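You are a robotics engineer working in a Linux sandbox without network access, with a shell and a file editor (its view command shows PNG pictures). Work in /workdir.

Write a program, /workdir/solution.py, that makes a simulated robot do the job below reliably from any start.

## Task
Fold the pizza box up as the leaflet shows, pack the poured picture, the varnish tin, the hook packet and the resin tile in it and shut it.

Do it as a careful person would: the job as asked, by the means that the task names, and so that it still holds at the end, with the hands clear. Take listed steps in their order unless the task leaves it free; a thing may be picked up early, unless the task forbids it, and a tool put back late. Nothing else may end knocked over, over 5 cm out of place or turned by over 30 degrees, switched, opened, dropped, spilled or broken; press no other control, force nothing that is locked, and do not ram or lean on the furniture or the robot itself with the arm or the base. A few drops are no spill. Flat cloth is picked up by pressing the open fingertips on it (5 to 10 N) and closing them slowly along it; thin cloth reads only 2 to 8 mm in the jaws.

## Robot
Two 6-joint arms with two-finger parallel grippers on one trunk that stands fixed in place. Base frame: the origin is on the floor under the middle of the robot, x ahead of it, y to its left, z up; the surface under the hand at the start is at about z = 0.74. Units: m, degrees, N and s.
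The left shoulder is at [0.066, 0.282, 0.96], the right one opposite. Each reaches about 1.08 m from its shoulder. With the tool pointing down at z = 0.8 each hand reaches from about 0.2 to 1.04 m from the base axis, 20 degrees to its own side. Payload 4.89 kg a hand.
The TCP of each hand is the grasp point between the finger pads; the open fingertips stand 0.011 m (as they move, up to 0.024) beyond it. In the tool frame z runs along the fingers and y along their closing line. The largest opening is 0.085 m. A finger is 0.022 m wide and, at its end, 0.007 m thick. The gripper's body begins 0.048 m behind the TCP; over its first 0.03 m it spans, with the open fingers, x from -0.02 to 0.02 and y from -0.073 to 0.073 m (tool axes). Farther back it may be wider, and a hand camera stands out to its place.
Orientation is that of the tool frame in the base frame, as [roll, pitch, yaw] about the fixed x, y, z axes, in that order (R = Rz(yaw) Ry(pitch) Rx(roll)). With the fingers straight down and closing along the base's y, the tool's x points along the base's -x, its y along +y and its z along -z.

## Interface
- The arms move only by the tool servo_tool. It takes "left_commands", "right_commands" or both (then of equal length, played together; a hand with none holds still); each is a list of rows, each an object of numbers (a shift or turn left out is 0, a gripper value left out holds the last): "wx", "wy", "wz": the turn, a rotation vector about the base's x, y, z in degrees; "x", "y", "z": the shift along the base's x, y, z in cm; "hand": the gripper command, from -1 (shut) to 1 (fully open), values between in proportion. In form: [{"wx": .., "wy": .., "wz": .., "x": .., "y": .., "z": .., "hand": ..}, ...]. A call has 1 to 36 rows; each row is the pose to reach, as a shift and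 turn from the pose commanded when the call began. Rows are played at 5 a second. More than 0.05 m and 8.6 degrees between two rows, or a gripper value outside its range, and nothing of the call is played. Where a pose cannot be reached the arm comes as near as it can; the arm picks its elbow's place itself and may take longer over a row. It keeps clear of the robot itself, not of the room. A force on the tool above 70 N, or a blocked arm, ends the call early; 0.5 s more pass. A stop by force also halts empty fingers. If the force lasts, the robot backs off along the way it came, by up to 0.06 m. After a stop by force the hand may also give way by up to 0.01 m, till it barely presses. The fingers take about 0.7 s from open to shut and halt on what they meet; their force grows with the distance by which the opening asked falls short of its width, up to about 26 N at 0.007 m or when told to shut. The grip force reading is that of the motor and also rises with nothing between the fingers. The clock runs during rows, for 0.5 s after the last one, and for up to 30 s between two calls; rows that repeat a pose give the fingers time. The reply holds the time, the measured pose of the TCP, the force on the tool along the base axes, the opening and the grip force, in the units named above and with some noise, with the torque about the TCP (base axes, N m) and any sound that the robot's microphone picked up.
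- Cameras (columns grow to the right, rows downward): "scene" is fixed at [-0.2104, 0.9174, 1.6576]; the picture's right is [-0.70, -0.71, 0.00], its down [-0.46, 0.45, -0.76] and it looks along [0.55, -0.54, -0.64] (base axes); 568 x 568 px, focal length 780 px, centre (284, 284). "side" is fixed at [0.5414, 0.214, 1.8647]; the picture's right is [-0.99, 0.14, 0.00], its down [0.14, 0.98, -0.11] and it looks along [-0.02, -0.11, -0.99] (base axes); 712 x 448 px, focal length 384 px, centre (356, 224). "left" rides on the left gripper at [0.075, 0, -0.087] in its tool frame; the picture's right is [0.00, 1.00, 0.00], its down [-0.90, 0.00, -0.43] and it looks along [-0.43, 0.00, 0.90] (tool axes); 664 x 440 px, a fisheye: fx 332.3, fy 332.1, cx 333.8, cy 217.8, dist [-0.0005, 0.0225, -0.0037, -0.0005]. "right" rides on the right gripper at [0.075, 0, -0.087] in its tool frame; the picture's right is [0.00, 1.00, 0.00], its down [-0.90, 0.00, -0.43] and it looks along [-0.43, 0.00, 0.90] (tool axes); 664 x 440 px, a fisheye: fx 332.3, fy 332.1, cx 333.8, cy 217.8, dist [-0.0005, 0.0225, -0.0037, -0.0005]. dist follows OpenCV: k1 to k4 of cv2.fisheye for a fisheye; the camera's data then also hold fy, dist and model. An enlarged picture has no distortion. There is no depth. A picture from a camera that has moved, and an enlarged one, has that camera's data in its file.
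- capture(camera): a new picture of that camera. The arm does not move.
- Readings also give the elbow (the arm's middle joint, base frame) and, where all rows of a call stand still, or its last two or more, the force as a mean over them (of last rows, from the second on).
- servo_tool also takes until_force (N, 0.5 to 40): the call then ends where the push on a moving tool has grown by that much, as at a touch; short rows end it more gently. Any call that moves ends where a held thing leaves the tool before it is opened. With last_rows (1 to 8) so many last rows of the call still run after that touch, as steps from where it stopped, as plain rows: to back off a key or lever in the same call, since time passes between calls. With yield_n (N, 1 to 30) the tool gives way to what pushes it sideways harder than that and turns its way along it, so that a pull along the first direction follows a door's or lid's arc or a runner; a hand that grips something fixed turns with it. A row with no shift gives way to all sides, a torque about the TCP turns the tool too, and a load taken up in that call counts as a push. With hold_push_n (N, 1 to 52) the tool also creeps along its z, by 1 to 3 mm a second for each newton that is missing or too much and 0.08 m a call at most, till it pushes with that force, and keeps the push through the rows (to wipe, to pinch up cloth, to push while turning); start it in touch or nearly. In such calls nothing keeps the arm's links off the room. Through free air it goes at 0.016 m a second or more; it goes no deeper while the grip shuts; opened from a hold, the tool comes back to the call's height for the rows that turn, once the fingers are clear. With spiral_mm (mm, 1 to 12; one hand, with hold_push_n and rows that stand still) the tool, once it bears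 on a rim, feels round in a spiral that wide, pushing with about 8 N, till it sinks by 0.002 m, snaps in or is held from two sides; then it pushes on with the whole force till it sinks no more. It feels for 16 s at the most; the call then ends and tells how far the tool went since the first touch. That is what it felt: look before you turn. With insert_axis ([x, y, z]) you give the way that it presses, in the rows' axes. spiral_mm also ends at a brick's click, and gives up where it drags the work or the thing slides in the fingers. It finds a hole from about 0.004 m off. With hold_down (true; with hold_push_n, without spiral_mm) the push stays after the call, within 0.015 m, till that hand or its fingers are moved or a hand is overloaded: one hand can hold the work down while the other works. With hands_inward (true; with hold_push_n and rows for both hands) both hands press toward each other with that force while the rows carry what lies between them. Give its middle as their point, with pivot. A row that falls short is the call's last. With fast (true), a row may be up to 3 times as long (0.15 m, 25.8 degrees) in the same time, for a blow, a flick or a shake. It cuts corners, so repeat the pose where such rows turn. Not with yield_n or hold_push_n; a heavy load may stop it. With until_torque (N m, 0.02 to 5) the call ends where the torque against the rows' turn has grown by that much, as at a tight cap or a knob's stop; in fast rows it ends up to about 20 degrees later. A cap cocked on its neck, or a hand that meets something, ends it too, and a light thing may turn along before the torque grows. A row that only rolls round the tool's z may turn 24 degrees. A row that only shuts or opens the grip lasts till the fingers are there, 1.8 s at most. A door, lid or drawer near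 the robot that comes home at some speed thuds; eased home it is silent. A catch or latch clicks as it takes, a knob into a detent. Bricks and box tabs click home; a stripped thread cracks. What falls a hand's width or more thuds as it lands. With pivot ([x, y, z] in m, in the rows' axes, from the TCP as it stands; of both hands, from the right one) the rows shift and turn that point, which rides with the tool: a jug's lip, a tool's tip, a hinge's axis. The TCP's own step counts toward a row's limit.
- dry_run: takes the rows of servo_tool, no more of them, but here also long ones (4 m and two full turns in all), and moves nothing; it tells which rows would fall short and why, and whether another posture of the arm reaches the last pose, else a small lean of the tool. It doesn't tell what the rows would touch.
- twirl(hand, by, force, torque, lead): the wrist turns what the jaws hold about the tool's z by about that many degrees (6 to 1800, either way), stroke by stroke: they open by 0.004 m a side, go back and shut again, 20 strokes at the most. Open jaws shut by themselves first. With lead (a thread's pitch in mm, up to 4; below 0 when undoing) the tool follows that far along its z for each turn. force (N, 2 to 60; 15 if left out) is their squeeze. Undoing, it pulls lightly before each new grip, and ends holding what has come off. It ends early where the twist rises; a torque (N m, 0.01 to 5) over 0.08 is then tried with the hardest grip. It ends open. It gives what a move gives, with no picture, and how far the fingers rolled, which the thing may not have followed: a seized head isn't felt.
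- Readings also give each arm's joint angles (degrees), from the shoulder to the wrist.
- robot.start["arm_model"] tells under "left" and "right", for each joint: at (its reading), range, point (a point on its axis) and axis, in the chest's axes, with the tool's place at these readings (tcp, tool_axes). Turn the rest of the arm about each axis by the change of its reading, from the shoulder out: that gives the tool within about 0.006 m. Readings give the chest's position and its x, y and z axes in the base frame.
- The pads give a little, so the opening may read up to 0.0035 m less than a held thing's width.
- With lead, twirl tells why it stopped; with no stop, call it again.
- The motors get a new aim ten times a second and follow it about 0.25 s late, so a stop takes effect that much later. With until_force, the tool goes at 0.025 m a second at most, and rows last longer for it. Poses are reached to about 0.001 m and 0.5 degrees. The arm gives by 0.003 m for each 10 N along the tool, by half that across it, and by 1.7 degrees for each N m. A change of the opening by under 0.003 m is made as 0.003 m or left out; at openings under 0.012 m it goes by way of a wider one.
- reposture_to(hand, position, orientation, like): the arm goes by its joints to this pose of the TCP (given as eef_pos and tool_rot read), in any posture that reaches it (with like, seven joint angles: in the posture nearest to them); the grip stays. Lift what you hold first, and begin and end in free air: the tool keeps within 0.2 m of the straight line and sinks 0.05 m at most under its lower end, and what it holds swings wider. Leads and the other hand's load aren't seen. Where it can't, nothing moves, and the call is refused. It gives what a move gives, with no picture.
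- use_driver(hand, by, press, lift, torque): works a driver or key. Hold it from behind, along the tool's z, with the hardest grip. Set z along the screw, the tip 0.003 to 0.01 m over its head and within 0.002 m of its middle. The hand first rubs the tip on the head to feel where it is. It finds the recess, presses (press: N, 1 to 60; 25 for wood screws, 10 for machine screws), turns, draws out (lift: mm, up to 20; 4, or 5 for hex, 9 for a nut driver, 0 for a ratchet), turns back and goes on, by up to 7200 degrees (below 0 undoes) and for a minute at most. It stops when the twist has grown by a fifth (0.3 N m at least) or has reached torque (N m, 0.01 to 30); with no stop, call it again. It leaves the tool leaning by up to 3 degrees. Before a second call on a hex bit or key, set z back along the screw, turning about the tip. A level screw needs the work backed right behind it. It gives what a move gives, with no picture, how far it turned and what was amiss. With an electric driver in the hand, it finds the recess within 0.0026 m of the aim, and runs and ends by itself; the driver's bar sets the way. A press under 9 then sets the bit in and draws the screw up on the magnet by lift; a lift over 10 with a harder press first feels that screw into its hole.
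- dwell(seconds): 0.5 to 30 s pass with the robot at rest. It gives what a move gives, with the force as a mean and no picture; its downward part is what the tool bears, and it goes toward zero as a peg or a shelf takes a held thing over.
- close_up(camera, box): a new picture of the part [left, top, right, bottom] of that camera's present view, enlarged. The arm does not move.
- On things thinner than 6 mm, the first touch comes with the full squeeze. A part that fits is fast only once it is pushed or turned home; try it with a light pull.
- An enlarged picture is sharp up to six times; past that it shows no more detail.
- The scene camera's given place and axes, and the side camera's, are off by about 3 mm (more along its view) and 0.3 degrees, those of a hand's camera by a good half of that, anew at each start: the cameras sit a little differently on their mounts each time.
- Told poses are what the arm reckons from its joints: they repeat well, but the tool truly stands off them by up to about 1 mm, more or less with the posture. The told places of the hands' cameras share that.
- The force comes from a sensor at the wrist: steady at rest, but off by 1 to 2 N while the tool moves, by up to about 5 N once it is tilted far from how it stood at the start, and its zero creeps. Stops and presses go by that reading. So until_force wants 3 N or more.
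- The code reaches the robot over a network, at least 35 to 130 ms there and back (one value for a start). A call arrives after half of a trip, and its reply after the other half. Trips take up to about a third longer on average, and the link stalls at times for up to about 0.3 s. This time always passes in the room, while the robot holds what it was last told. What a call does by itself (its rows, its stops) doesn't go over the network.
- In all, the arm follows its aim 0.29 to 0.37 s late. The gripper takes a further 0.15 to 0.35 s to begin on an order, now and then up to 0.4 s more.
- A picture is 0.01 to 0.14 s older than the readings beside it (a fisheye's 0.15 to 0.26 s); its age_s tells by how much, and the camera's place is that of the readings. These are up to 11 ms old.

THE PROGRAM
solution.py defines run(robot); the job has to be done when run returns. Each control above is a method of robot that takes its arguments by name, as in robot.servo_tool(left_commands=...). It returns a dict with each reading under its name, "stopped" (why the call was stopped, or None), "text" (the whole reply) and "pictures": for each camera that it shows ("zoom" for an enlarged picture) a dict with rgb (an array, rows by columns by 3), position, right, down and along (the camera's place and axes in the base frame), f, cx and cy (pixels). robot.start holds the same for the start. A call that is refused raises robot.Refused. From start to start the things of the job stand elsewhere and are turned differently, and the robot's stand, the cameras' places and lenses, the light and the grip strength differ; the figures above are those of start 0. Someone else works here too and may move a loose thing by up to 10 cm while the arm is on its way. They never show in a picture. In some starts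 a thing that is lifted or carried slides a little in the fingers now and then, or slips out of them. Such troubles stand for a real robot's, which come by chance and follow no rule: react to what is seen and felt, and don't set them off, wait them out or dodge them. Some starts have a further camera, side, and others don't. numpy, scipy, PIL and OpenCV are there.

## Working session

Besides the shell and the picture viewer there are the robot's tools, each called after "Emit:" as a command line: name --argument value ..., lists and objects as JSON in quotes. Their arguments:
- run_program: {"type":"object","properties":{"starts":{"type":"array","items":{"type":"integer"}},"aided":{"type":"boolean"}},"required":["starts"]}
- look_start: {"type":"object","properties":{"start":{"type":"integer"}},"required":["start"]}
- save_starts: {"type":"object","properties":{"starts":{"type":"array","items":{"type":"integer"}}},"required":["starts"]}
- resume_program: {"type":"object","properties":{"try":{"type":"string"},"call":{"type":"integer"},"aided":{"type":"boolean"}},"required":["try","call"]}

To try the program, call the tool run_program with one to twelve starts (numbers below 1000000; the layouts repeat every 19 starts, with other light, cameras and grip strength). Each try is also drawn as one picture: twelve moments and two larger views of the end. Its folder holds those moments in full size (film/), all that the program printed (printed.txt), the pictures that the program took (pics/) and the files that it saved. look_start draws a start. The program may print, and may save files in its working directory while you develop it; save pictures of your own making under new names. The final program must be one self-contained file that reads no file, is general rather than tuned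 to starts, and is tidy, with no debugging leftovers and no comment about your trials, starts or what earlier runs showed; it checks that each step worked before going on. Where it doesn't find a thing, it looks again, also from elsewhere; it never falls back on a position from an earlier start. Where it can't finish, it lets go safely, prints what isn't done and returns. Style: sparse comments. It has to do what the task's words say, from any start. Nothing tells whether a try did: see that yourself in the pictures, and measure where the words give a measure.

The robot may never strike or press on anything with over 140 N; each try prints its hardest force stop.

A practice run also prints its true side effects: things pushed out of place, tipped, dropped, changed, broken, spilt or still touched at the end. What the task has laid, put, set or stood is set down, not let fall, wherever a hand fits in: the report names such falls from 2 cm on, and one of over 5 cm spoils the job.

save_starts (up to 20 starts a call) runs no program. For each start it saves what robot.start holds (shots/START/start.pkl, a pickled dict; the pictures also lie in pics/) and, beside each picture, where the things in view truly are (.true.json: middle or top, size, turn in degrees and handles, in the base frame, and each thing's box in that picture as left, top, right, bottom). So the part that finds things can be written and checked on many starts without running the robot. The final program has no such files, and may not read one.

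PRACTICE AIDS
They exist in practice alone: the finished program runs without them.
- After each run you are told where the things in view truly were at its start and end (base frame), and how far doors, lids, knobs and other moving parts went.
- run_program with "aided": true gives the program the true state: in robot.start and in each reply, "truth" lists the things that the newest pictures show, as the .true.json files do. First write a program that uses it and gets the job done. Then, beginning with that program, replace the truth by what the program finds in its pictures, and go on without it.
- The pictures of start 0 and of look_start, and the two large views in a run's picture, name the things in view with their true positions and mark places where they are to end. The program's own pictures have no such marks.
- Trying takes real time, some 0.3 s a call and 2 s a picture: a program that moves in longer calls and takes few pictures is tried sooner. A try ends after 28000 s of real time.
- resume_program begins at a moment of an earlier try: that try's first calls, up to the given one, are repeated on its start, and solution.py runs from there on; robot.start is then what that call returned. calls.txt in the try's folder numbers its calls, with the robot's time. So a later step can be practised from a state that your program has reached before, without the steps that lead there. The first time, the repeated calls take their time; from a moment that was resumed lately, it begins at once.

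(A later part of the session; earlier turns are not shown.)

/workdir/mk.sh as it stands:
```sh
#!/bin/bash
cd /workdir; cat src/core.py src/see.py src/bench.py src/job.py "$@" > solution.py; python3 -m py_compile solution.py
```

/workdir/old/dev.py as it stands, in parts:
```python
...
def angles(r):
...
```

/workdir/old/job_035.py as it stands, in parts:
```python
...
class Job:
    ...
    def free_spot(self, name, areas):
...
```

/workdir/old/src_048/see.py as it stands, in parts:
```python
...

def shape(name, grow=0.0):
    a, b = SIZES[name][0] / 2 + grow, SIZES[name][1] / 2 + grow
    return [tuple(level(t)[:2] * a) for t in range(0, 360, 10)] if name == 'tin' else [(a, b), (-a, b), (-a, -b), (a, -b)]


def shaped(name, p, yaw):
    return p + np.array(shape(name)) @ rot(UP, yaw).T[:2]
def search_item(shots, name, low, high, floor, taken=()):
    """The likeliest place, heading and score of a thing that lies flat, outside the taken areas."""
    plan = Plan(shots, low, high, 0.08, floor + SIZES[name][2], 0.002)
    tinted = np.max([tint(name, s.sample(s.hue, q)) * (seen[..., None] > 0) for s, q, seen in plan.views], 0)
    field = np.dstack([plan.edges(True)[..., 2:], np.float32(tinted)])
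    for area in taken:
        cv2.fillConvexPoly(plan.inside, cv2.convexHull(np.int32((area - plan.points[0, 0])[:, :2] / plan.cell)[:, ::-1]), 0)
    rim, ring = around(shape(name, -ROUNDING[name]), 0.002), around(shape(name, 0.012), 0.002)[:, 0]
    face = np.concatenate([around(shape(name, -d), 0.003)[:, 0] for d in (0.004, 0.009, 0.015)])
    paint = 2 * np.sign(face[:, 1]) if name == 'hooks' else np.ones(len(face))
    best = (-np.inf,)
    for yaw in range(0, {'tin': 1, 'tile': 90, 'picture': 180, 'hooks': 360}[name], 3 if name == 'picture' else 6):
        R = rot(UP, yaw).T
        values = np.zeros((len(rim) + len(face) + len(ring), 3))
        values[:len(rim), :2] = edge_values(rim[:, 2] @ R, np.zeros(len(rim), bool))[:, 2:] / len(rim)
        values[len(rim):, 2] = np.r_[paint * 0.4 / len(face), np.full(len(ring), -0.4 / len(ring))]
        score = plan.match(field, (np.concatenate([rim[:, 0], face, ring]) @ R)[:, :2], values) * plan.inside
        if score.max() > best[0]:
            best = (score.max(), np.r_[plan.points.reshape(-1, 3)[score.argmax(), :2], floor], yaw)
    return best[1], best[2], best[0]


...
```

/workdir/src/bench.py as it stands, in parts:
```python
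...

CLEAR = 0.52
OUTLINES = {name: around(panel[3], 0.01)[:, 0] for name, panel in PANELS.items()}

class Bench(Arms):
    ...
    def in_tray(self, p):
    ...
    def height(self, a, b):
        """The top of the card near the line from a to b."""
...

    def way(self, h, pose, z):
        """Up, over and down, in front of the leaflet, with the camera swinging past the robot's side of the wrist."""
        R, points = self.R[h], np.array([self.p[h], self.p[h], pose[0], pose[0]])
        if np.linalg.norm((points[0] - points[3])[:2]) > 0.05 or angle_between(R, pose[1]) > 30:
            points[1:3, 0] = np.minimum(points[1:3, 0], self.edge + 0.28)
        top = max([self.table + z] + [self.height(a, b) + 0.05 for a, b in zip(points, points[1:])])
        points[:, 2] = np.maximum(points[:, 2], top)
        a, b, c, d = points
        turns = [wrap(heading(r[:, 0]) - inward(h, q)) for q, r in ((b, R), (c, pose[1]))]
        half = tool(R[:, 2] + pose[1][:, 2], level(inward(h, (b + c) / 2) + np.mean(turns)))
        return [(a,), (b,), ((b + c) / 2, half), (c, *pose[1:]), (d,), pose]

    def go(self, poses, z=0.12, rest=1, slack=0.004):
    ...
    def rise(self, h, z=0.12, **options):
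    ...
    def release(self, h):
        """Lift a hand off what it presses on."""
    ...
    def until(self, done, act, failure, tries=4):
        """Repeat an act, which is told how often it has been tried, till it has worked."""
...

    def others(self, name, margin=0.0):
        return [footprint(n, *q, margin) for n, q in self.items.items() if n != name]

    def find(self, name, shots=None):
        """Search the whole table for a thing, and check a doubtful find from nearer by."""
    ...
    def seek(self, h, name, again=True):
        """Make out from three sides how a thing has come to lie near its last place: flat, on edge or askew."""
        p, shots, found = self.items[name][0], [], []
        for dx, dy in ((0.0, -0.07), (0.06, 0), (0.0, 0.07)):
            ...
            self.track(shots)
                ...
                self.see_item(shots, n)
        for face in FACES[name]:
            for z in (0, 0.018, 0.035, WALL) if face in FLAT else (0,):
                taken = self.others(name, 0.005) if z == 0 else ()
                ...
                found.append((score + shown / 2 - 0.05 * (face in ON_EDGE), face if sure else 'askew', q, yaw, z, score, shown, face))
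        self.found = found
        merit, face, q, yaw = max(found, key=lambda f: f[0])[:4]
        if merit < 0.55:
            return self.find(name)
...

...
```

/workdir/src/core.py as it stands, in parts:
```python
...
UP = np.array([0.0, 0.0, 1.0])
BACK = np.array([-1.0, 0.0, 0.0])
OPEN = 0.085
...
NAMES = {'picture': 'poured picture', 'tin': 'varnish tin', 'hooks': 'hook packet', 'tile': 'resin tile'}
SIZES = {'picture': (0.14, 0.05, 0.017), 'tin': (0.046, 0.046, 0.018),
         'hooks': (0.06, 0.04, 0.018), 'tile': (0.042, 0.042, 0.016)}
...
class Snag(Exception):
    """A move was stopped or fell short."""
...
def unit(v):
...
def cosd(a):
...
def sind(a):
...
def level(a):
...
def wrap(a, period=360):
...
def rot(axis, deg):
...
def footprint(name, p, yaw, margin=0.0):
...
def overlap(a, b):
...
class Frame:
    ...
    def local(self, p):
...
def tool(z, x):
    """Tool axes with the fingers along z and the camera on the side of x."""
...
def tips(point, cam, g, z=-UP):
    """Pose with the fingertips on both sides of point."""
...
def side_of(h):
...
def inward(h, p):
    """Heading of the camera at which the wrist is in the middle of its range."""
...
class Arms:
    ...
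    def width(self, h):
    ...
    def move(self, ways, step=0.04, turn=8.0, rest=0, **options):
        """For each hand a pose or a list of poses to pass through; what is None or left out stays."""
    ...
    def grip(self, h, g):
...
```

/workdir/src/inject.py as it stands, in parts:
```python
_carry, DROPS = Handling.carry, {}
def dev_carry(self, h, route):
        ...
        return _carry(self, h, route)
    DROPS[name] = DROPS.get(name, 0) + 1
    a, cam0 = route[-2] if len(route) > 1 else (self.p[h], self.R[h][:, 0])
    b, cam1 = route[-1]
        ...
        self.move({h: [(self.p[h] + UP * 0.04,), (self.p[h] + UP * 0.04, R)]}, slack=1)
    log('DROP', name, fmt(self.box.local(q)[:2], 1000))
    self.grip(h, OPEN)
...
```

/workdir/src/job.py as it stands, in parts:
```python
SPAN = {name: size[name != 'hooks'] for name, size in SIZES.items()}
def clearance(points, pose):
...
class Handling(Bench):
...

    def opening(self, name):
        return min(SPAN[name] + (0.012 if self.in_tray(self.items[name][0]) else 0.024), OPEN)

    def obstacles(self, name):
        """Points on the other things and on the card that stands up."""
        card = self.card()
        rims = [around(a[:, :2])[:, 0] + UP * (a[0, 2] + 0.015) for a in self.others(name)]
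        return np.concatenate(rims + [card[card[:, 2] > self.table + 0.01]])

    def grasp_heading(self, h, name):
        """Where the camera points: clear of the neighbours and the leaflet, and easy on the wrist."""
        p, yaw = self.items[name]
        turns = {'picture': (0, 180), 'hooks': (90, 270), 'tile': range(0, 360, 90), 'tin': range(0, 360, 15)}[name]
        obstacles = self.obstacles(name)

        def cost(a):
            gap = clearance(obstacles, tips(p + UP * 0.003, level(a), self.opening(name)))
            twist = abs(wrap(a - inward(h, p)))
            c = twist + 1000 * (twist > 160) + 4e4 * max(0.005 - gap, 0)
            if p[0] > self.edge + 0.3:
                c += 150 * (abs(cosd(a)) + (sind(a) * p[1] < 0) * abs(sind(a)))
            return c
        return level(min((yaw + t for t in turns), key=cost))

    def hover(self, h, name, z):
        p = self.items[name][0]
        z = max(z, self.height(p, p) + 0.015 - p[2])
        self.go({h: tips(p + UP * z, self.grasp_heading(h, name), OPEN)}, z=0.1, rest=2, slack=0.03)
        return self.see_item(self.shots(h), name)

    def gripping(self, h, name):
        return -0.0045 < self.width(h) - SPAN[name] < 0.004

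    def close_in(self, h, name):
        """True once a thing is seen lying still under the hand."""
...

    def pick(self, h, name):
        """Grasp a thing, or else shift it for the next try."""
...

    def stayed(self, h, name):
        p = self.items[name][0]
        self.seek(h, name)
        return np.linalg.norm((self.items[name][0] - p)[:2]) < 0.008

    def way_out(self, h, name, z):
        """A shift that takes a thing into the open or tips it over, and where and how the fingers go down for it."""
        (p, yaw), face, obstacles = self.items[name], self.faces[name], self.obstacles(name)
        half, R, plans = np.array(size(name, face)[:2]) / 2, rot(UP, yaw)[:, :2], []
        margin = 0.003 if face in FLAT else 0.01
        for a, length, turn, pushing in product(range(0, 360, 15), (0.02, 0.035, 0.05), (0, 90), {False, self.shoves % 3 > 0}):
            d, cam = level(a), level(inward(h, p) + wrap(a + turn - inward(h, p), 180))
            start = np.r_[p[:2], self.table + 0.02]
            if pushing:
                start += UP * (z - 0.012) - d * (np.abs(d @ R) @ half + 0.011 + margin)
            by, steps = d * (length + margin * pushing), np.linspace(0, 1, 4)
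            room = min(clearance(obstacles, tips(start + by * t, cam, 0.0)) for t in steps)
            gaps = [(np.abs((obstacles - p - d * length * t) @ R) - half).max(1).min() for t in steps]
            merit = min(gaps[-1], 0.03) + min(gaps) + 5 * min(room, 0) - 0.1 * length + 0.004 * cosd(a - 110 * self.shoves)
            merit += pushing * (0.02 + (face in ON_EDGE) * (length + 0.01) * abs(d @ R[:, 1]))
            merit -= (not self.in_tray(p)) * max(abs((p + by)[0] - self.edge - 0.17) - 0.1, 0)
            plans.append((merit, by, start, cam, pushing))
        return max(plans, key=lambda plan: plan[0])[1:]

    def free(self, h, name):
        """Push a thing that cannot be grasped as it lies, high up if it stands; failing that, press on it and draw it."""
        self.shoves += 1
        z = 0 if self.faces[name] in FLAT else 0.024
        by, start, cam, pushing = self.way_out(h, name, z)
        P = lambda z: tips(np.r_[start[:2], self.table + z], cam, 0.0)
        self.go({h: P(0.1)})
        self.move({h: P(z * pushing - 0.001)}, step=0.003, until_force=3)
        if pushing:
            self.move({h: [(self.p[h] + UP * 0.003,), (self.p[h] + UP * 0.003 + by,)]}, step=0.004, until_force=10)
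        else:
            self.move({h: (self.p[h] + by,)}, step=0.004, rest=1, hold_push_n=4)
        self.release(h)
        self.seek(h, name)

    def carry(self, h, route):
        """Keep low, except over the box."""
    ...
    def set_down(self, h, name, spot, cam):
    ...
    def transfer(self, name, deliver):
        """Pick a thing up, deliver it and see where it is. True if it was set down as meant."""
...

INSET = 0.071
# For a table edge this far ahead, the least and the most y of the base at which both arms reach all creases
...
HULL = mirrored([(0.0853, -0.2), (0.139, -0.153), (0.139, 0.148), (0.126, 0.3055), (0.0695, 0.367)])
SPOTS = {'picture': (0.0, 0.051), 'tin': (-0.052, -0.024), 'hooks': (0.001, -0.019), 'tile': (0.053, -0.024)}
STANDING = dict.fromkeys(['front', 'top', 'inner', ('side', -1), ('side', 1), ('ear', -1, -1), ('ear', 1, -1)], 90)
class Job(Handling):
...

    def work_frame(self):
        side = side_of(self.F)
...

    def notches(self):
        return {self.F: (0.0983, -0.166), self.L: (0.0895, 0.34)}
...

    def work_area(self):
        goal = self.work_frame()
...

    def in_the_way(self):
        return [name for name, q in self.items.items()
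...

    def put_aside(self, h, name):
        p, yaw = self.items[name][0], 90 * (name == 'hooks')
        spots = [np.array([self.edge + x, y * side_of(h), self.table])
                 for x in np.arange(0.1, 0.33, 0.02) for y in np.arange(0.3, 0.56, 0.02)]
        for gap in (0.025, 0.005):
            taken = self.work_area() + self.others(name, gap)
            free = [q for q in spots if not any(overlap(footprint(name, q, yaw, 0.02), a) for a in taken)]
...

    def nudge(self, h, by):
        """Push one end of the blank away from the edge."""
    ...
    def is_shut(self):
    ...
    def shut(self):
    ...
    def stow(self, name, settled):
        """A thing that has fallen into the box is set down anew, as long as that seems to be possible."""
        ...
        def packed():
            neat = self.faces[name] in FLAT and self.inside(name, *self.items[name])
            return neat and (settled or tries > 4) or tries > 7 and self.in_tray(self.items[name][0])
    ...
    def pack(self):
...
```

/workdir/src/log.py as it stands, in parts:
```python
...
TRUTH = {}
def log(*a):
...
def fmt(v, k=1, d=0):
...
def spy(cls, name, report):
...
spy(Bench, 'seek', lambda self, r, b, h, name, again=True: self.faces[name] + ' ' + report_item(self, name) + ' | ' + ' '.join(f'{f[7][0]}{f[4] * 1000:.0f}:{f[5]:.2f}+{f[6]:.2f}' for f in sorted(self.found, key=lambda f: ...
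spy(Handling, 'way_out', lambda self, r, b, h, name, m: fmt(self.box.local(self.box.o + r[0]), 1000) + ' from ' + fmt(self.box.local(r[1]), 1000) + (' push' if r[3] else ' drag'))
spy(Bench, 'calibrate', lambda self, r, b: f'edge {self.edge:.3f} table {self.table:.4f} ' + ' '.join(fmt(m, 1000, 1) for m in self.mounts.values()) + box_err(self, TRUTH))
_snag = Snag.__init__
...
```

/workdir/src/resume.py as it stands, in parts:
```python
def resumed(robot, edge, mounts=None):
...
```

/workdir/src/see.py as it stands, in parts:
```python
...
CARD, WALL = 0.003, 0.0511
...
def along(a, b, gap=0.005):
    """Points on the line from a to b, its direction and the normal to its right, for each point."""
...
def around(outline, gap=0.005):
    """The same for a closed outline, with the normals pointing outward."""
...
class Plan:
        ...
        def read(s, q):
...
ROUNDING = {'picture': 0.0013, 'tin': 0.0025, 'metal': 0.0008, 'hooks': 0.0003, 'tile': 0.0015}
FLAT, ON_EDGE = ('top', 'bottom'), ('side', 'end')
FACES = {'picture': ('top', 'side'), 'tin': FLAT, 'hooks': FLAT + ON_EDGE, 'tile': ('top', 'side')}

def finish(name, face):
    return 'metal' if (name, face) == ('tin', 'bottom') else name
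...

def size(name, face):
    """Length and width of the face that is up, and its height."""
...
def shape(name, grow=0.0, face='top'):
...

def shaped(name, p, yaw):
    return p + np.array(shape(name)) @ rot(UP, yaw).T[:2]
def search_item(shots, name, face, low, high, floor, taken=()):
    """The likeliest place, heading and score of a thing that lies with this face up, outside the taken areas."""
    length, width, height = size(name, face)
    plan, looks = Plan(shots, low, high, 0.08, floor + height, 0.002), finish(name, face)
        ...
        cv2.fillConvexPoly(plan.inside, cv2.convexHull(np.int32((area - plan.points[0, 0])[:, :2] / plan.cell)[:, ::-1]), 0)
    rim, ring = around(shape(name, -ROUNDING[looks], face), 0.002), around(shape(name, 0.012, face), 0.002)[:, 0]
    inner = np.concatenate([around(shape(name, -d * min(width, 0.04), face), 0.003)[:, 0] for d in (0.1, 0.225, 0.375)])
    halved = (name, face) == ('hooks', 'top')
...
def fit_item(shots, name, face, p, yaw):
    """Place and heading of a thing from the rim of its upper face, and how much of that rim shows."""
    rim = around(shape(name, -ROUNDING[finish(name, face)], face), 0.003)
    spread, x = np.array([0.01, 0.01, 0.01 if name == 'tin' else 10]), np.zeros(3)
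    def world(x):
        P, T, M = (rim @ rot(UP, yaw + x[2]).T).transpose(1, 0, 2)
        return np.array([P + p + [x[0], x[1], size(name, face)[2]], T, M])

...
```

```bash
cd /workdir
python3 - <<'E'
s=open('src/job.py').read()
a=s.index("    def opening(self, name):"); b=s.index("    def hover(self, h, name, z):")
s=s[:a]+'''    def opening(self, name):
        return min(SPAN[name] + (0.012 if self.in_tray(self.items[name][0]) else 0.024), OPEN)

    def obstacles(self, name):
        """Points on the other things and on the card that stands up."""
        card = self.card()
        rims = [around(a[:, :2])[:, 0] + UP * (a[0, 2] + 0.015) for a in self.others(name)]
        return np.concatenate(rims + [card[card[:, 2] > self.table + 0.01]])

    def room(self, name, cam):
        """How far the fingers stay from the neighbours as they close on a thing."""
        p, obstacles = self.items[name][0], self.obstacles(name)
        if self.faces[name] == 'askew':
            return min(clearance(obstacles, tips(np.r_[p[:2], self.table + 0.028], cam, g)) for g in (0.07, 0.045, 0.02))
        return clearance(obstacles, tips(p + UP * 0.003, cam, self.opening(name)))

    def grasp_heading(self, h, name):
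        """Where the camera points: clear of the neighbours and the leaflet, and easy on the wrist."""
        p, yaw = self.items[name]
        turns = {'picture': (0, 180), 'hooks': (90, 270), 'tile': range(0, 360, 90)}.get(name)
        if name == 'tin' or name != 'picture' and self.faces[name] == 'askew':
            turns = range(0, 360, 15)

        def cost(a):
            twist = abs(wrap(a - inward(h, p)))
            c = twist + 1000 * (twist > 160) + 4e4 * max(0.005 - self.room(name, level(a)), 0)
            if p[0] > self.edge + 0.3:
                c += 150 * (abs(cosd(a)) + (sind(a) * p[1] < 0) * abs(sind(a)))
            return c
        return level(min((yaw + t for t in turns), key=cost))

'''+s[b:]
a=s.index("    def pick(self, h, name):"); b=s.index("    def carry(self, h, route):")
s=s[:a]+'''    def stayed(self, h, name):
        p = self.items[name][0]
        self.seek(h, name)
        return np.linalg.norm((self.items[name][0] - p)[:2]) < 0.008

    def pick(self, h, name):
        """Grasp a thing, or else make it easier to grasp at the next try."""
        if self.faces[name] == 'askew':
            if not self.lay_flat(h, name):
                self.shove(h, name)
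            return False
        if not self.close_in(h, name):
            return False
        p, cam, g = self.items[name][0], self.grasp_heading(h, name), self.opening(name)
        if self.room(name, cam) > -0.004:
            grasp = tips(p + UP * 0.003, cam, SPAN[name])[0]
            over = grasp + UP * 0.025 if self.height(p, p) < self.table + 0.02 else np.r_[grasp[:2], self.p[h][2]]
            self.move({h: (over, tool(-UP, cam), g)}, rest=2)
            if not self.move({h: (grasp,)}, step=0.005, until_force=8):
                self.grip(h, SPAN[name] - 0.008)
                self.move({h: ()}, rest=1)
                if self.gripping(h, name):
                    return True
                self.grip(h, g)
            self.rise(h)
            if not self.stayed(h, name):
                return False
        self.shove(h, name)
        return False

    def lay_flat(self, h, name):
        """Pinch a thing that leans or stands on edge, and lay it over on the table. False if nothing stands that high."""
        cam, spot = self.grasp_heading(h, name), self.free_spot(h, name)
        p, R, _ = tips(np.r_[self.items[name][0][:2], self.table + 0.025], cam, 0.018)
        self.go({h: (p + UP * 0.07, R, 0.07)})
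        self.move({h: (p,)}, step=0.004, until_force=4)
        self.grip(h, 0.0)
        self.move({h: ()}, rest=1)
        g = self.width(h)
        if g < 0.01:
            self.release(h)
            return False
        outward = level(90 * side_of(h))
        # Held by its edges it is only turned, to be taken by its faces next.
        cam, z = (BACK, -UP - outward) if g < 0.028 else (outward, -UP)
        self.go({h: tips(spot + UP * 0.06, cam, g, z)[:2]}, z=0.13, slack=0.02)
        self.move({h: (self.p[h] - UP * 0.055,)}, step=0.003, until_force=3)
        self.grip(h, g + 0.008)
        self.move({h: (self.p[h] - unit(z) * 0.07,)}, step=0.01)
        self.items[name] = (spot, 0)
        self.seek(h, name)
        return True

    def way_out(self, h, name):
        """A shift that takes a thing into the open, and where and how the shut fingers go down for it."""
        (p, yaw), obstacles, plans = self.items[name], self.obstacles(name), []
        half, R, steps = np.array(SIZES[name][:2]) / 2, rot(UP, yaw)[:, :2], np.linspace(0, 1, 4)
        for a, length, turn, pushing in product(range(0, 360, 15), (0.02, 0.035, 0.05), (0, 90), {False, self.shoves % 3 > 0}):
            d, cam = level(a), level(inward(h, p) + wrap(a + turn - inward(h, p), 180))
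            start = np.r_[p[:2], self.table + 0.02] - pushing * (UP * 0.012 + d * (np.abs(d @ R) @ half + 0.014))
            room = min(clearance(obstacles, tips(start + d * length * t, cam, 0.0)) for t in steps)
            gaps = [(np.abs((obstacles - p - d * length * t) @ R) - half).max(1).min() for t in steps]
            merit = min(gaps[-1], 0.03) + min(gaps) + 5 * min(room, 0) + 0.02 * pushing - 0.1 * length
            merit += 0.004 * cosd(a - 110 * self.shoves)
            merit -= (not self.in_tray(p)) * max(abs(p[0] + d[0] * length - self.edge - 0.17) - 0.1, 0)
            plans.append((merit, d * length, start, cam, pushing))
        return max(plans, key=lambda plan: plan[0])[1:]

    def shove(self, h, name):
        """Push a thing that lies too near a wall or a neighbour, or else press lightly on it and draw it along."""
        self.shoves += 1
        by, start, cam, pushing = self.way_out(h, name)
        P = lambda z: tips(np.r_[start[:2], self.table + z], cam, 0.0)
        self.go({h: P(0.08)})
        self.move({h: P(-0.003)}, step=0.003, until_force=3)
        if pushing:
            self.move({h: [(self.p[h] + UP * 0.003,), (self.p[h] + UP * 0.003 + by * 1.1,)]}, step=0.004, until_force=10)
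        else:
            self.move({h: (self.p[h] + by,)}, step=0.004, rest=1, hold_push_n=4)
        self.release(h)
        self.seek(h, name)

'''+s[b:]
# move the work area into Bench
a=s.index("INSET = 0.071"); b=s.index("SPOTS = {")
consts=s[a:b]; s=s[:a]+s[b:]
a=s.index("    def work_frame(self):"); b=s.index("    def notches(self):")
wf=s[a:b]; s=s[:a]+s[b:]
a=s.index("    def work_area(self):"); b=s.index("    def in_the_way(self):")
wa=s[a:b]; s=s[:a]+s[b:]
a=s.index("    def put_aside(self, h, name):"); b=s.index("    def nudge(self, h, by):")
s=s[:a]+'''    def put_aside(self, h, name):
        spot = self.free_spot(h, name)
        self.carry(h, [(spot, BACK)])
        self.set_down(h, name, spot, BACK)

'''+s[b:]
fs='''    def free_spot(self, h, name):
        """The nearest place for a thing beside the work area."""
        p, yaw = self.items[name][0], 90 * (name == 'hooks')
        spots = [np.array([self.edge + x, y * side_of(h), self.table])
                 for x in np.arange(0.1, 0.33, 0.02) for y in np.arange(0.3, 0.56, 0.02)]
        for gap in (0.025, 0.005):
            taken = self.work_area() + self.others(name, gap)
            free = [q for q in spots if not any(overlap(footprint(name, q, yaw, 0.02), a) for a in taken)]
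            if free:
                return min(free, key=lambda q: np.linalg.norm(q - p))
        raise Snag('no free place')

'''
s=s.replace("neat = self.faces[name] in FLAT and","neat = self.faces[name] != 'askew' and")
open('src/job.py','w').write(s)

s=open('src/bench.py').read()
s=s.replace("CLEAR = 0.52\n","CLEAR = 0.52\n"+consts)
s=s.replace("    def others(self, name, margin=0.0):\n        return [footprint(n, *q, margin) for n, q in self.items.items() if n != name]\n\n","")
s=s.replace("    def way(self, h, pose, z):","    def others(self, name, margin=0.0):\n        return [footprint(n, *q, margin) for n, q in self.items.items() if n != name]\n\n"+wf+wa+fs+"    def way(self, h, pose, z):")
a=s.index("        for face in FACES[name]:\n            for z in"); b=s.index("        self.found = found")
s=s[:a]+'''        for face, z in product(FACES[name], (0, 0.018, 0.035, WALL)):
            taken = self.others(name, 0.005) if z == 0 else ()
            q, yaw, score = search_item(shots, name, face, p - 0.14, p + 0.14, self.table + max(z, CARD / 2), taken)
            q, yaw, shown = fit_item(shots, name, face, np.r_[q[:2], self.table + (z or CARD * self.in_tray(q))], yaw)
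            borne_up = z in (0, WALL) or any(overlap(footprint(name, q, yaw), a) for a in self.others(name))
            found.append((score + shown / 2, face if score > 0.72 and shown > 0.42 and borne_up else 'askew', q, yaw, z, score, shown, face))
'''+s[b:]
s=s.replace("if merit < 0.55:","if merit < 0.5:").replace("near its last place: flat, on edge or askew.","near its last place: flat or askew.")
open('src/bench.py','w').write(s)

s=open('src/see.py').read()
a=s.index("FLAT, ON_EDGE ="); b=s.index("def finish(")
s=s[:a]+"FACES = {'picture': ('top',), 'tin': ('top', 'bottom'), 'hooks': ('top', 'bottom'), 'tile': ('top',)}\n\n\n"+s[b:]
a=s.index("def size(name, face):"); b=s.index("def shaped(")
s=s[:a]+'''def shape(name, grow=0.0):
    a, b, _ = np.array(SIZES[name]) / 2 + grow
    return [tuple(level(t)[:2] * a) for t in range(0, 360, 10)] if name == 'tin' else [(a, b), (-a, b), (-a, -b), (a, -b)]


'''+s[b:]
s=s.replace("length, width, height = size(name, face)","length, width, height = SIZES[name]").replace("size(name, face)[2]","SIZES[name][2]")
s=s.replace("-ROUNDING[looks], face)","-ROUNDING[looks])").replace("shape(name, 0.012, face)","shape(name, 0.012)").replace("min(width, 0.04), face)","min(width, 0.04))").replace("-ROUNDING[finish(name, face)], face)","-ROUNDING[finish(name, face)])")
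open('src/see.py','w').write(s)
s=open('src/log.py').read()
s=s.replace("lambda self, r, b, h, name, m: fmt","lambda self, r, b, h, name: fmt")
s=s.replace("spy(Bench, 'calibrate'","spy(Handling, 'lay_flat', lambda self, r, b, h, name: '!!' + str(r))\nspy(Bench, 'calibrate'")
open('src/log.py','w').write(s)
E
grep -n "FLAT\|ON_EDGE\|size(" src/core.py src/see.py src/bench.py src/job.py; ./mk.sh src/log.py src/resume.py src/inject.py src/x.py
```

```text
src/see.py:324:            self.views.append((s, q, cv2.resize(seen, x.shape[::-1]) * s.sample(s.exposed, q) * detail**3))
```

Emit:
resume_program --try "048_start44" --call 249 --aided true

```text
start 44: the program ran to its end; ended at 957 s after 215 calls; force stops 0; side effects: none; picture: runs/056_start44/film.png
truly, at the start (base frame, m): pizza box middle [0.709, -0.025, 0.741], turned 160.0 degrees; poured picture middle [0.681, 0.353, 0.748], turned 142.0 degrees; pizza box inside top [0.708, -0.027, 0.743], turned 160.0 degrees; varnish tin middle [0.563, 0.153, 0.749], turned 24.0 degrees; hook packet middle [0.607, -0.462, 0.749], turned 178.0 degrees; resin tile middle [0.736, -0.397, 0.748], turned -114.0 degrees; pizza box right front ear middle [0.641, 0.129, 0.741], turned to -0.0 degrees (shut 90.0, open 0.0); pizza box right side middle [0.6, 0.014, 0.741], turned to 0.0 degrees (shut 90.0, open 0.0); pizza box lid middle [0.629, -0.248, 0.741], turned to 0.0 degrees (shut 90.0, open 0.0); pizza box lid flap middle [0.592, -0.352, 0.741], turned to 0.0 degrees (shut 90.0, open 0.0); pizza box right lid wing middle [0.529, -0.215, 0.741], turned to 0.0 degrees (shut 90.0, open 0.0); pizza box left lid wing middle [0.728, -0.286, 0.741], turned to 0.0 degrees (shut 90.0, open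 0.0); pizza box front wall middle [0.75, 0.089, 0.741], turned to -0.0 degrees (shut 90.0, open 0.0); pizza box wall top middle [0.759, 0.114, 0.741], turned to -0.0 degrees (shut 90.0, open 0.0); pizza box back wall middle [0.668, -0.139, 0.741], turned to -0.0 degrees (shut 90.0, open 0.0); pizza box inner wall middle [0.768, 0.14, 0.741], turned to 0.0 degrees (shut 90.0, open 0.0)
truly, at the end (base frame, m): pizza box middle [0.547, -0.002, 0.741], turned -179.0 degrees; poured picture middle [0.546, -0.055, 0.751], turned 90.0 degrees; pizza box inside top [0.547, -0.003, 0.743], turned -179.0 degrees; varnish tin middle [0.494, 0.022, 0.752], turned 70.0 degrees; hook packet middle [0.548, 0.018, 0.752], turned -89.0 degrees; resin tile middle [0.6, 0.023, 0.751], turned 0.0 degrees; pizza box wall top middle [0.546, 0.092, 0.789], turned to 92.5 degrees (shut 90.0, open 0.0); pizza box lid middle [0.547, -0.009, 0.789], turned to 93.0 degrees (shut 90.0, open 0.0); pizza box lid flap middle [0.546, 0.083, 0.769], turned to 86.7 degrees (shut 90.0, open 0.0); pizza box inner wall middle [0.546, 0.088, 0.766], turned to 86.7 degrees (shut 90.0, open 0.0); pizza box front wall middle [0.546, 0.095, 0.766], turned to 89.4 degrees (shut 90.0, open 0.0); pizza box right lid wing middle [0.461, -0.007, 0.77], turned to 95.2 degrees (shut 90.0, open 0.0); pizza box left lid wing middle [0.632, -0.005, 0.77], turned to 95.0 degrees (shut 90.0, open 0.0); pizza box right side middle [0.455, -0.003, 0.766], turned to 90.0 degrees (shut 90.0, open 0.0); pizza box left side middle [0.638, -0.001, 0.766], turned to 90.0 degrees (shut 90.0, open 0.0); pizza box back wall middle [0.547, -0.099, 0.766], turned to 87.4 degrees (shut 90.0, open 0.0)
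truly, parts that move: pizza box right front ear turns from 90 (shut) to 0 (open) degrees: -0 at the start, -0 to 89.6 on the way, 89.6 at the end; pizza box right side turns from 90 (shut) to 0 (open) degrees: 0 at the start, 0 to 90 on the way, 90 at the end; pizza box lid turns from 90 (shut) to 0 (open) degrees: 0 at the start, 0 to 93 on the way, 93 at the end; pizza box lid flap turns from 90 (shut) to 0 (open) degrees: 0 at the start, 0 to 108.8 on the way, 86.7 at the end; pizza box right lid wing turns from 90 (shut) to 0 (open) degrees: 0 at the start, 0 to 95.2 on the way, 95.2 at the end; pizza box left lid wing turns from 90 (shut) to 0 (open) degrees: 0 at the start, 0 to 95.1 on the way, 95 at the end; pizza box front wall turns from 90 (shut) to 0 (open) degrees: -0 at the start, -0 to 89.4 on the way, 89.4 at the end; pizza box wall top turns from 90 (shut) to 0 (open) degrees: -0 at the start, -0 to 92.5 on the way, 92.5 at the end
```

```bash
cd /workdir && ./P; grep "grip<lay_flat" runs/056*/log.txt | cut -c1-100
```

```text
### /workdir/runs/056_start44
DROP picture [45 -96]
seek top picture [46 -94 51] y118 err[1 -0] z59 tilt2 | t51:0.88+0.57 t35:0.85+0.41 t0:0.55+0.41
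DROP tin [-27 -94]
seek top tin [-28 -92 51] y89 err[-1 1] z60 tilt2 | t51:1.17+0.55 t35:0.85+0.35 b51:0.68+0.61
727 carry<dev_carry L[184 109 62]f[-0 0 -0]w52 !!['stopped in row 16 (right hand): LEFT']
!!SNAG carry<dev_carry ('stopped in row 16 (right hand): the held thing left the tool; the commanded pose is now the measur
seek top hooks [184 194 0] y91 err[-0 0] z9 tilt0 | t0:1.09+0.94 b0:0.92+0.94 b18:0.78+0.40
808 carry<dev_carry L[185 227 62]f[-0 0 -1]w34 !!['stopped in row 9 (right hand): LEFT']
!!SNAG carry<dev_carry ('stopped in row 9 (right hand): the held thing left the tool; the commanded pose is now the measure
seek top tile [184 302 0] y91 err[-1 2] z8 tilt0 | t0:1.01+0.68 t18:0.86+0.51 t35:0.65+0.37
!!SHUT True
!!END picture [-1 51 3] top
!!END tin [-52 -23 3] top
!!END hooks [2 -19 3] top
!!END tile [53 -24 3] top
```

```bash
cd /workdir && python3 - <<'E'
s=open('src/inject.py').read()
s=s.replace("    DROPS[name] = DROPS.get(name, 0) + 1\n","").replace("    log('DROP', name,","    DROPS[name] = DROPS.get(name, 0) + 1\n    log('DROP', name, LEAN,")
open('src/inject.py','w').write(s)
E
cat > src/x.py <<'E'
TIMES, RNG, SPREAD, LEAN = 1, np.random.default_rng(5), (-0.015, 0.035), 0


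def run(robot):
    global LEAN
    self = resumed(robot, 0.479, [[0.00134, 5e-05, 5e-05, 0.00239, -0.00099, 0.00114], [-0.00083, 0.00183, 0.001, -0.00199, 0.00305, -0.0013]])
    self.angles.update(STANDING)
    self.angles.update({'back': 31, 'lid': 2, 'flap': 56, ('wing', 1): 95, ('wing', -1): 95, ('ear', 1, 1): 85, ('ear', -1, 1): 85})
    try:
        for name in SIZES:
            for k, LEAN in enumerate((0, 50, 0) if name != 'picture' else (50, 0)):
                DROPS.clear()
                try:
                    if k:
                        self.until(lambda: not self.in_tray(self.items[name][0]), lambda _: self.transfer(name, self.put_aside), 'not out')
                    self.stow(name, False)
                    t = TRUTH.get(NAMES[name])
                    log('!!PACKED', name, t and (fmt(self.box.local(t['centre']), 1000), t['tilt']))
                except Failed as e:
                    log('!!FAILED', e)
                    break
        self.pack()
        self.shut()
        log('!!SHUT', self.is_shut())
    except Failed as e:
        log('!!FAILED', e)
    except Exception:
        log('!!' + traceback.format_exc())
E
./mk.sh src/log.py src/resume.py src/inject.py src/x.py
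```

```text
(no output)
```

Emit:
resume_program --try "048_start44" --call 249 --aided true

```text
start 44: the program ran to its end; ended at 2954 s after 1216 calls; force stops 0; side effects: none; picture: runs/057_start44/film.png
truly, at the start (base frame, m): pizza box middle [0.709, -0.025, 0.741], turned 160.0 degrees; poured picture middle [0.681, 0.353, 0.748], turned 142.0 degrees; pizza box inside top [0.708, -0.027, 0.743], turned 160.0 degrees; varnish tin middle [0.563, 0.153, 0.749], turned 24.0 degrees; hook packet middle [0.607, -0.462, 0.749], turned 178.0 degrees; resin tile middle [0.736, -0.397, 0.748], turned -114.0 degrees; pizza box right front ear middle [0.641, 0.129, 0.741], turned to -0.0 degrees (shut 90.0, open 0.0); pizza box right side middle [0.6, 0.014, 0.741], turned to 0.0 degrees (shut 90.0, open 0.0); pizza box lid middle [0.629, -0.248, 0.741], turned to 0.0 degrees (shut 90.0, open 0.0); pizza box lid flap middle [0.592, -0.352, 0.741], turned to 0.0 degrees (shut 90.0, open 0.0); pizza box right lid wing middle [0.529, -0.215, 0.741], turned to 0.0 degrees (shut 90.0, open 0.0); pizza box left lid wing middle [0.728, -0.286, 0.741], turned to 0.0 degrees (shut 90.0, open 0.0); pizza box front wall middle [0.75, 0.089, 0.741], turned to -0.0 degrees (shut 90.0, open 0.0); pizza box wall top middle [0.759, 0.114, 0.741], turned to -0.0 degrees (shut 90.0, open 0.0); pizza box back wall middle [0.668, -0.139, 0.741], turned to -0.0 degrees (shut 90.0, open 0.0); pizza box inner wall middle [0.768, 0.14, 0.741], turned to 0.0 degrees (shut 90.0, open 0.0)
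truly, at the end (base frame, m): pizza box middle [0.533, -0.004, 0.741], turned -177.0 degrees; poured picture middle [0.536, -0.055, 0.751], turned -87.0 degrees; pizza box inside top [0.533, -0.006, 0.743], turned -177.0 degrees; varnish tin middle [0.49, 0.018, 0.752], turned -31.0 degrees; hook packet middle [0.577, 0.035, 0.752], turned -66.0 degrees; resin tile middle [0.8, -0.405, 0.748], turned -113.0 degrees; pizza box left lid wing middle [0.627, -0.21, 0.83], turned to 95.0 degrees (shut 90.0, open 0.0); pizza box lid flap middle [0.546, -0.3, 0.879], turned to 56.7 degrees (shut 90.0, open 0.0); pizza box lid middle [0.542, -0.221, 0.812], turned to 1.6 degrees (shut 90.0, open 0.0); pizza box left back ear middle [0.601, -0.097, 0.766], turned to 84.7 degrees (shut 90.0, open 0.0); pizza box right lid wing middle [0.457, -0.218, 0.83], turned to 95.2 degrees (shut 90.0, open 0.0); pizza box back wall middle [0.538, -0.122, 0.753], turned to 29.5 degrees (shut 90.0, open 0.0); pizza box wall top middle [0.528, 0.089, 0.789], turned to 92.4 degrees (shut 90.0, open 0.0); pizza box left side middle [0.624, 0.0, 0.766], turned to 89.9 degrees (shut 90.0, open 0.0); box leaflet middle [0.984, -0.023, 0.873], turned -94.0 degrees; pizza box right back ear middle [0.473, -0.101, 0.765], turned to 87.4 degrees (shut 90.0, open 0.0)
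truly, parts that move: pizza box right front ear turns from 90 (shut) to 0 (open) degrees: -0 at the start, -0 to 89.6 on the way, 89.6 at the end; pizza box right side turns from 90 (shut) to 0 (open) degrees: 0 at the start, 0 to 91.6 on the way, 91.5 at the end; pizza box lid turns from 90 (shut) to 0 (open) degrees: 0 at the start, 0 to 2.2 on the way, 1.6 at the end; pizza box lid flap turns from 90 (shut) to 0 (open) degrees: 0 at the start, 0 to 56.8 on the way, 56.7 at the end; pizza box right lid wing turns from 90 (shut) to 0 (open) degrees: 0 at the start, 0 to 95.2 on the way, 95.2 at the end; pizza box left lid wing turns from 90 (shut) to 0 (open) degrees: 0 at the start, 0 to 95.1 on the way, 95 at the end; pizza box front wall turns from 90 (shut) to 0 (open) degrees: -0 at the start, -0 to 89.4 on the way, 89.4 at the end; pizza box wall top turns from 90 (shut) to 0 (open) degrees: -0 at the start, -0 to 92.5 on the way, 92.4 at the end
```

```bash
cd /workdir && ./P | grep -v "held thing left"; grep "grip<lay_flat" runs/057*/log.txt | cut -c1-100
```

```text
### /workdir/runs/057_start44
DROP picture 50 [36 -66]
seek askew picture [46 -38 35] y129 err[3 4] z40 tilt23 | t35:0.86+0.41 t18:0.75+0.58 t0:0.76+0.54
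seek top picture [137 -300 0] y180 err[-1 2] z8 tilt0 | t0:1.01+0.58 t18:0.93+0.38 t35:0.78+0.34
lay_flat !!True
!!PACKED picture ('[-2 52 11]', 0)
DROP picture 0 [65 44]
seek top picture [25 20 3] y167 err[-1 1] z11 tilt0 | t0:0.92+0.70 t18:0.93+0.44 t35:0.78+0.31
!!PACKED picture ('[1 51 11]', 0)
DROP tin 0 [-32 -81]
seek askew tin [-32 -38 3] y89 err[-1 1] z12 tilt180 | b0:0.66+0.92 t0:0.56+0.41 t18:0.40+0.41
lay_flat !!False
way_out [20 0 0] from [-69 -38 8] push
seek askew tin [-14 -37 3] y89 err[-0 1] z12 tilt180 | b0:0.64+0.91 t0:0.53+0.45 t18:0.37+0.45
lay_flat !!False
way_out [-17 10 0] from [25 -60 8] push
seek askew tin [-24 -31 3] y89 err[0 1] z12 tilt180 | b0:0.64+0.92 t0:0.55+0.44 t18:0.42+0.41
lay_flat !!False
way_out [20 0 0] from [-24 -31 20] drag
seek askew tin [-5 -32 3] y89 err[-1 1] z12 tilt180 | b0:0.61+0.90 t0:0.50+0.43 t18:0.37+0.47
lay_flat !!False
way_out [20 0 0] from [-42 -32 8] push
seek askew tin [11 -31 3] y89 err[-0 1] z12 tilt180 | b0:0.62+0.88 t0:0.49+0.37 t18:0.36+0.45
lay_flat !!False
way_out [-20 -0 0] from [48 -30 8] push
seek askew tin [-9 -31 3] y89 err[-0 1] z12 tilt180 | b0:0.65+0.90 t0:0.57+0.46 t18:0.45+0.42
lay_flat !!False
way_out [20 0 0] from [-9 -31 20] drag
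seek askew tin [9 -31 3] y89 err[-1 1] z12 tilt180 | b0:0.59+0.89 t0:0.48+0.44 t18:0.37+0.46
lay_flat !!False
way_out [20 0 0] from [-28 -31 8] push
seek askew tin [26 -31 3] y89 err[-0 1] z12 tilt180 | b0:0.59+0.88 t0:0.47+0.38 t18:0.35+0.46
!!PACKED tin ('[26 -30 12]', 180)
lay_flat !!False
way_out [-20 -0 0] from [63 -30 8] push
seek askew tin [7 -31 3] y89 err[-0 1] z12 tilt180 | b0:0.65+0.91 t0:0.58+0.41 t18:0.45+0.42
lay_flat !!False
way_out [-20 -0 0] from [7 -31 20] drag
seek askew tin [-12 -31 3] y89 err[0 1] z12 tilt180 | b0:0.66+0.92 t0:0.59+0.44 t18:0.45+0.45
lay_flat !!False
way_out [20 0 0] from [-49 -32 8] push
seek askew tin [5 -31 3] y89 err[-0 0] z12 tilt180 | b0:0.61+0.89 t0:0.49+0.42 t18:0.37+0.41
lay_flat !!False
way_out [-20 -0 0] from [42 -31 8] push
seek askew tin [-14 -31 3] y89 err[0 1] z12 tilt180 | b0:0.65+0.90 t0:0.57+0.48 t18:0.44+0.43
!!FAILED not out
DROP hooks 0 [91 -1]
see_item !!NO tin [-14 -31 3] y89 err[-0 -0] z12 tilt180
seek bottom hooks [146 -23 0] y167 err[-1 1] z9 tilt180 | b0:1.17+0.99 t0:0.77+0.99 b18:0.99+0.35
!!PACKED hooks ('[37 -18 12]', 180)
way_out [14 -14 0] from [36 -19 20] drag
seek bottom hooks [37 -21 3] y-180 err[0 1] z12 tilt180 | b0:1.20+0.95 t0:0.80+0.95 b18:0.89+0.37
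way_out [14 -14 0] from [2 14 8] push
seek bottom hooks [48 -25 3] y-171 err[-0 1] z12 tilt180 | b0:1.13+0.95 t0:0.73+0.95 b18:0.89+0.42
way_out [14 -14 0] from [14 8 8] push
seek bottom hooks [57 -30 3] y-164 err[-1 1] z12 tilt180 | b0:1.10+0.91 t0:0.70+0.91 b18:0.91+0.49
way_out [-14 -14 0] from [57 -30 20] drag
seek bottom hooks [53 -34 3] y-164 err[-0 1] z12 tilt180 | b0:1.11+0.86 t0:0.71+0.86 b18:0.90+0.45
!!FAILED not out
!!SNAG tray_spot<put_in ('no room in the box',)
seek top tile [246 405 0] y89 err[-1 0] z8 tilt0 | t0:0.99+0.73 t18:0.88+0.57 t35:0.72+0.44
!!SNAG tray_spot<put_in ('no room in the box',)
seek top tile [244 406 0] y88 err[-3 0] z8 tilt0 | t0:0.99+0.66 t18:0.90+0.54 t35:0.72+0.39
!!SNAG tray_spot<put_in ('no room in the box',)
seek top tile [246 406 0] y90 err[-1 0] z8 tilt0 | t0:0.99+0.67 t18:0.89+0.59 t35:0.72+0.41
!!SNAG tray_spot<put_in ('no room in the box',)
seek top tile [244 406 0] y89 err[-3 1] z8 tilt0 | t0:0.98+0.66 t18:0.89+0.51 t35:0.71+0.42
!!SNAG tray_spot<put_in ('no room in the box',)
seek top tile [245 405 0] y91 err[-2 1] z8 tilt0 | t0:0.99+0.74 t18:0.88+0.48 t35:0.72+0.45
!!SNAG tray_spot<put_in ('no room in the box',)
seek top tile [243 406 0] y90 err[-2 0] z8 tilt0 | t0:0.97+0.73 t18:0.87+0.51 t35:0.70+0.42
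!!SNAG tray_spot<put_in ('no room in the box',)
seek top tile [244 406 0] y92 err[-2 0] z8 tilt0 | t0:0.96+0.71 t18:0.88+0.47 t35:0.71+0.39
!!SNAG tray_spot<put_in ('no room in the box',)
1794 carry<dev_carry L[245 407 62]f[0 0 -1]w35 !!['stopped in row 5 (right hand): LEFT']
seek top tile [243 409 0] y157 err[-1 1] z8 tilt0 | t0:0.89+0.70 t18:0.79+0.40 t35:0.62+0.34
!!SNAG tray_spot<put_in ('no room in the box',)
seek top tile [243 409 0] y158 err[-1 1] z8 tilt0 | t0:0.89+0.67 t18:0.80+0.43 t35:0.62+0.31
!!SNAG tray_spot<put_in ('no room in the box',)
seek top tile [242 409 0] y157 err[-1 1] z8 tilt0 | t0:0.89+0.60 t18:0.80+0.37 t35:0.62+0.30
!!FAILED the resin tile does not lie in the box
DROP picture 0 [-28 60]
seek top picture [-24 58 3] y-101 err[0 3] z35 tilt19 | t0:0.90+0.50 t18:0.80+0.43 t35:0.72+0.42
seek top picture [-25 62 3] y-96 err[-1 -1] z35 tilt19 | t0:0.86+0.55 t18:0.81+0.39 t35:0.74+0.39
way_out [25 -24 0] from [-25 62 20] drag
seek top picture [-17 53 3] y-95 err[-1 -0] z11 tilt0 | t0:0.86+0.74 t18:0.83+0.45 t35:0.75+0.31
lay_flat !!False
way_out [-14 -14 0] from [19 -0 8] push
seek askew tin [-21 -38 3] y89 err[0 1] z12 tilt180 | b0:0.65+0.89 t0:0.56+0.41 t18:0.39+0.44
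lay_flat !!False
way_out [-17 10 0] from [-21 -38 20] drag
seek askew tin [-38 -29 3] y89 err[0 1] z12 tilt180 | b0:0.68+0.94 t0:0.59+0.42 t18:0.47+0.48
lay_flat !!False
way_out [20 0 0] from [-75 -30 8] push
seek askew tin [-20 -28 3] y89 err[0 0] z12 tilt180 | b0:0.58+0.84 t0:0.48+0.42 b18:0.40+0.39
lay_flat !!False
way_out [-19 -6 0] from [20 -17 8] push
seek askew tin [-35 -32 3] y89 err[-0 1] z12 tilt180 | b0:0.66+0.91 t0:0.56+0.38 t18:0.42+0.43
lay_flat !!False
way_out [-14 -14 0] from [-35 -32 20] drag
seek askew tin [-48 -46 3] y89 err[0 1] z12 tilt180 | b0:0.72+0.92 t0:0.63+0.41 t18:0.42+0.42
lay_flat !!False
way_out [10 18 0] from [-48 -46 20] drag
seek askew tin [-39 -30 3] y89 err[-1 1] z12 tilt180 | b0:0.71+0.91 t0:0.64+0.40 t18:0.48+0.43
lay_flat !!False
way_out [10 -17 0] from [-63 9 8] push
seek askew tin [-33 -40 3] y89 err[0 1] z12 tilt180 | b0:0.65+0.93 t0:0.55+0.45 t18:0.43+0.49
lay_flat !!False
way_out [-10 17 0] from [-33 -40 20] drag
seek askew tin [-42 -24 3] y89 err[0 1] z12 tilt180 | b0:0.68+0.90 t0:0.60+0.43 t18:0.44+0.46
way_out [-19 5 0] from [54 -34 20] drag
see_item !!NO tin [-42 -24 3] y89 err[-1 1] z12 tilt180
seek bottom hooks [47 -32 3] y-164 err[0 1] z12 tilt180 | b0:1.12+0.87 t0:0.72+0.87 b18:0.89+0.36
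way_out [-20 -0 0] from [47 -31 20] drag
see_item !!NO tin [-42 -24 3] y89 err[-0 1] z12 tilt180
seek bottom hooks [43 -32 3] y-164 err[-1 1] z12 tilt180 | b0:1.12+0.87 t0:0.72+0.87 b18:0.90+0.38
way_out [-20 -1 0] from [43 -31 20] drag
see_item !!NO tin [-42 -24 3] y89 err[-0 1] z12 tilt180
seek bottom hooks [39 -32 3] y-164 err[-1 1] z12 tilt180 | b0:1.12+0.87 t0:0.72+0.87 b18:0.90+0.37
way_out [15 -14 0] from [6 -0 8] push
see_item !!NO tin [-42 -24 3] y89 err[-0 1] z12 tilt180
seek bottom hooks [48 -38 3] y-159 err[-1 1] z12 tilt180 | b0:1.11+0.86 t0:0.71+0.86 b18:0.91+0.37
way_out [-20 4 0] from [48 -37 20] drag
see_item !!NO tin [-42 -24 3] y89 err[-0 2] z12 tilt180
seek bottom hooks [46 -37 3] y-158 err[-0 1] z12 tilt180 | b0:1.10+0.96 t0:0.70+0.96 b18:0.88+0.29
!!SNAG tray_spot<put_in ('no room in the box',)
seek top tile [243 410 0] y155 err[-3 1] z8 tilt0 | t0:0.87+0.65 t18:0.80+0.36 t35:0.61+0.32
!!SNAG tray_spot<put_in ('no room in the box',)
seek top tile [246 412 0] y156 err[-0 1] z8 tilt0 | t0:0.90+0.69 t18:0.79+0.45 t35:0.62+0.37
!!SNAG tray_spot<put_in ('no room in the box',)
seek top tile [247 412 0] y153 err[-2 0] z8 tilt0 | t0:0.89+0.63 t18:0.80+0.34 t35:0.61+0.28
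!!SNAG tray_spot<put_in ('no room in the box',)
seek top tile [248 413 0] y154 err[-0 1] z8 tilt0 | t0:0.92+0.71 t18:0.80+0.45 t35:0.62+0.31
!!SNAG tray_spot<put_in ('no room in the box',)
seek top tile [249 413 0] y154 err[-1 0] z8 tilt0 | t0:0.93+0.74 t18:0.81+0.34 t35:0.61+0.37
!!SNAG tray_spot<put_in ('no room in the box',)
seek top tile [247 413 0] y153 err[-1 1] z8 tilt0 | t0:0.90+0.65 t18:0.81+0.32 t35:0.62+0.30
!!SNAG tray_spot<put_in ('no room in the box',)
seek top tile [247 412 0] y155 err[-1 1] z8 tilt0 | t0:0.91+0.73 t18:0.81+0.38 t35:0.62+0.29
!!SNAG tray_spot<put_in ('no room in the box',)
seek top tile [249 413 0] y154 err[-1 0] z8 tilt0 | t0:0.91+0.72 t18:0.82+0.37 t35:0.61+0.35
!!SNAG tray_spot<put_in ('no room in the box',)
seek top tile [249 413 0] y155 err[-1 0] z8 tilt0 | t0:0.92+0.75 t18:0.80+0.45 t35:0.62+0.33
!!SNAG tray_spot<put_in ('no room in the box',)
seek top tile [249 414 0] y155 err[-0 0] z8 tilt0 | t0:0.92+0.76 t18:0.81+0.38 t35:0.62+0.30
!!FAILED the resin tile does not lie in the box
616 grip<lay_flat F[47 -37 49]f[-0 0 -0]w50 
628 grip<lay_flat F[138 -302 46]f[0 1 0]w59 
856 grip<lay_flat F[-31 -38 49]f[0 0 0]w0 
894 grip<lay_flat F[-14 -37 49]f[1 1 -0]w0 
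933 grip<lay_flat F[-24 -31 50]f[1 1 -0]w0 
970 grip<lay_flat F[-5 -32 50]f[1 1 0]w0 
1008 grip<lay_flat F[12 -31 50]f[1 0 -0]w0 
1047 grip<lay_flat F[-8 -30 49]f[0 1 0]w0 
1084 grip<lay_flat F[9 -31 49]f[0 0 -0]w0 
1118 grip<lay_flat F[26 -31 49]f[1 1 -0]w0 
1151 grip<lay_flat F[8 -31 49]f[1 0 -1]w0 
1184 grip<lay_flat F[-12 -31 50]f[1 1 -1]w0 
1217 grip<lay_flat F[6 -31 50]f[1 1 -0]w0 
2041 grip<lay_flat F[-14 -34 50]f[0 1 0]w0 
2080 grip<lay_flat F[-20 -38 49]f[-0 1 0]w0 
2118 grip<lay_flat F[-38 -29 49]f[-0 0 -0]w0 
2157 grip<lay_flat F[-20 -28 49]f[-0 0 0]w0 
2195 grip<lay_flat F[-34 -32 49]f[0 0 0]w0 
2232 grip<lay_flat F[-48 -46 49]f[0 0 0]w0 
2270 grip<lay_flat F[-38 -30 49]f[-0 -0 0]w0 
2308 grip<lay_flat F[-33 -40 50]f[-0 0 -0]w0 
```

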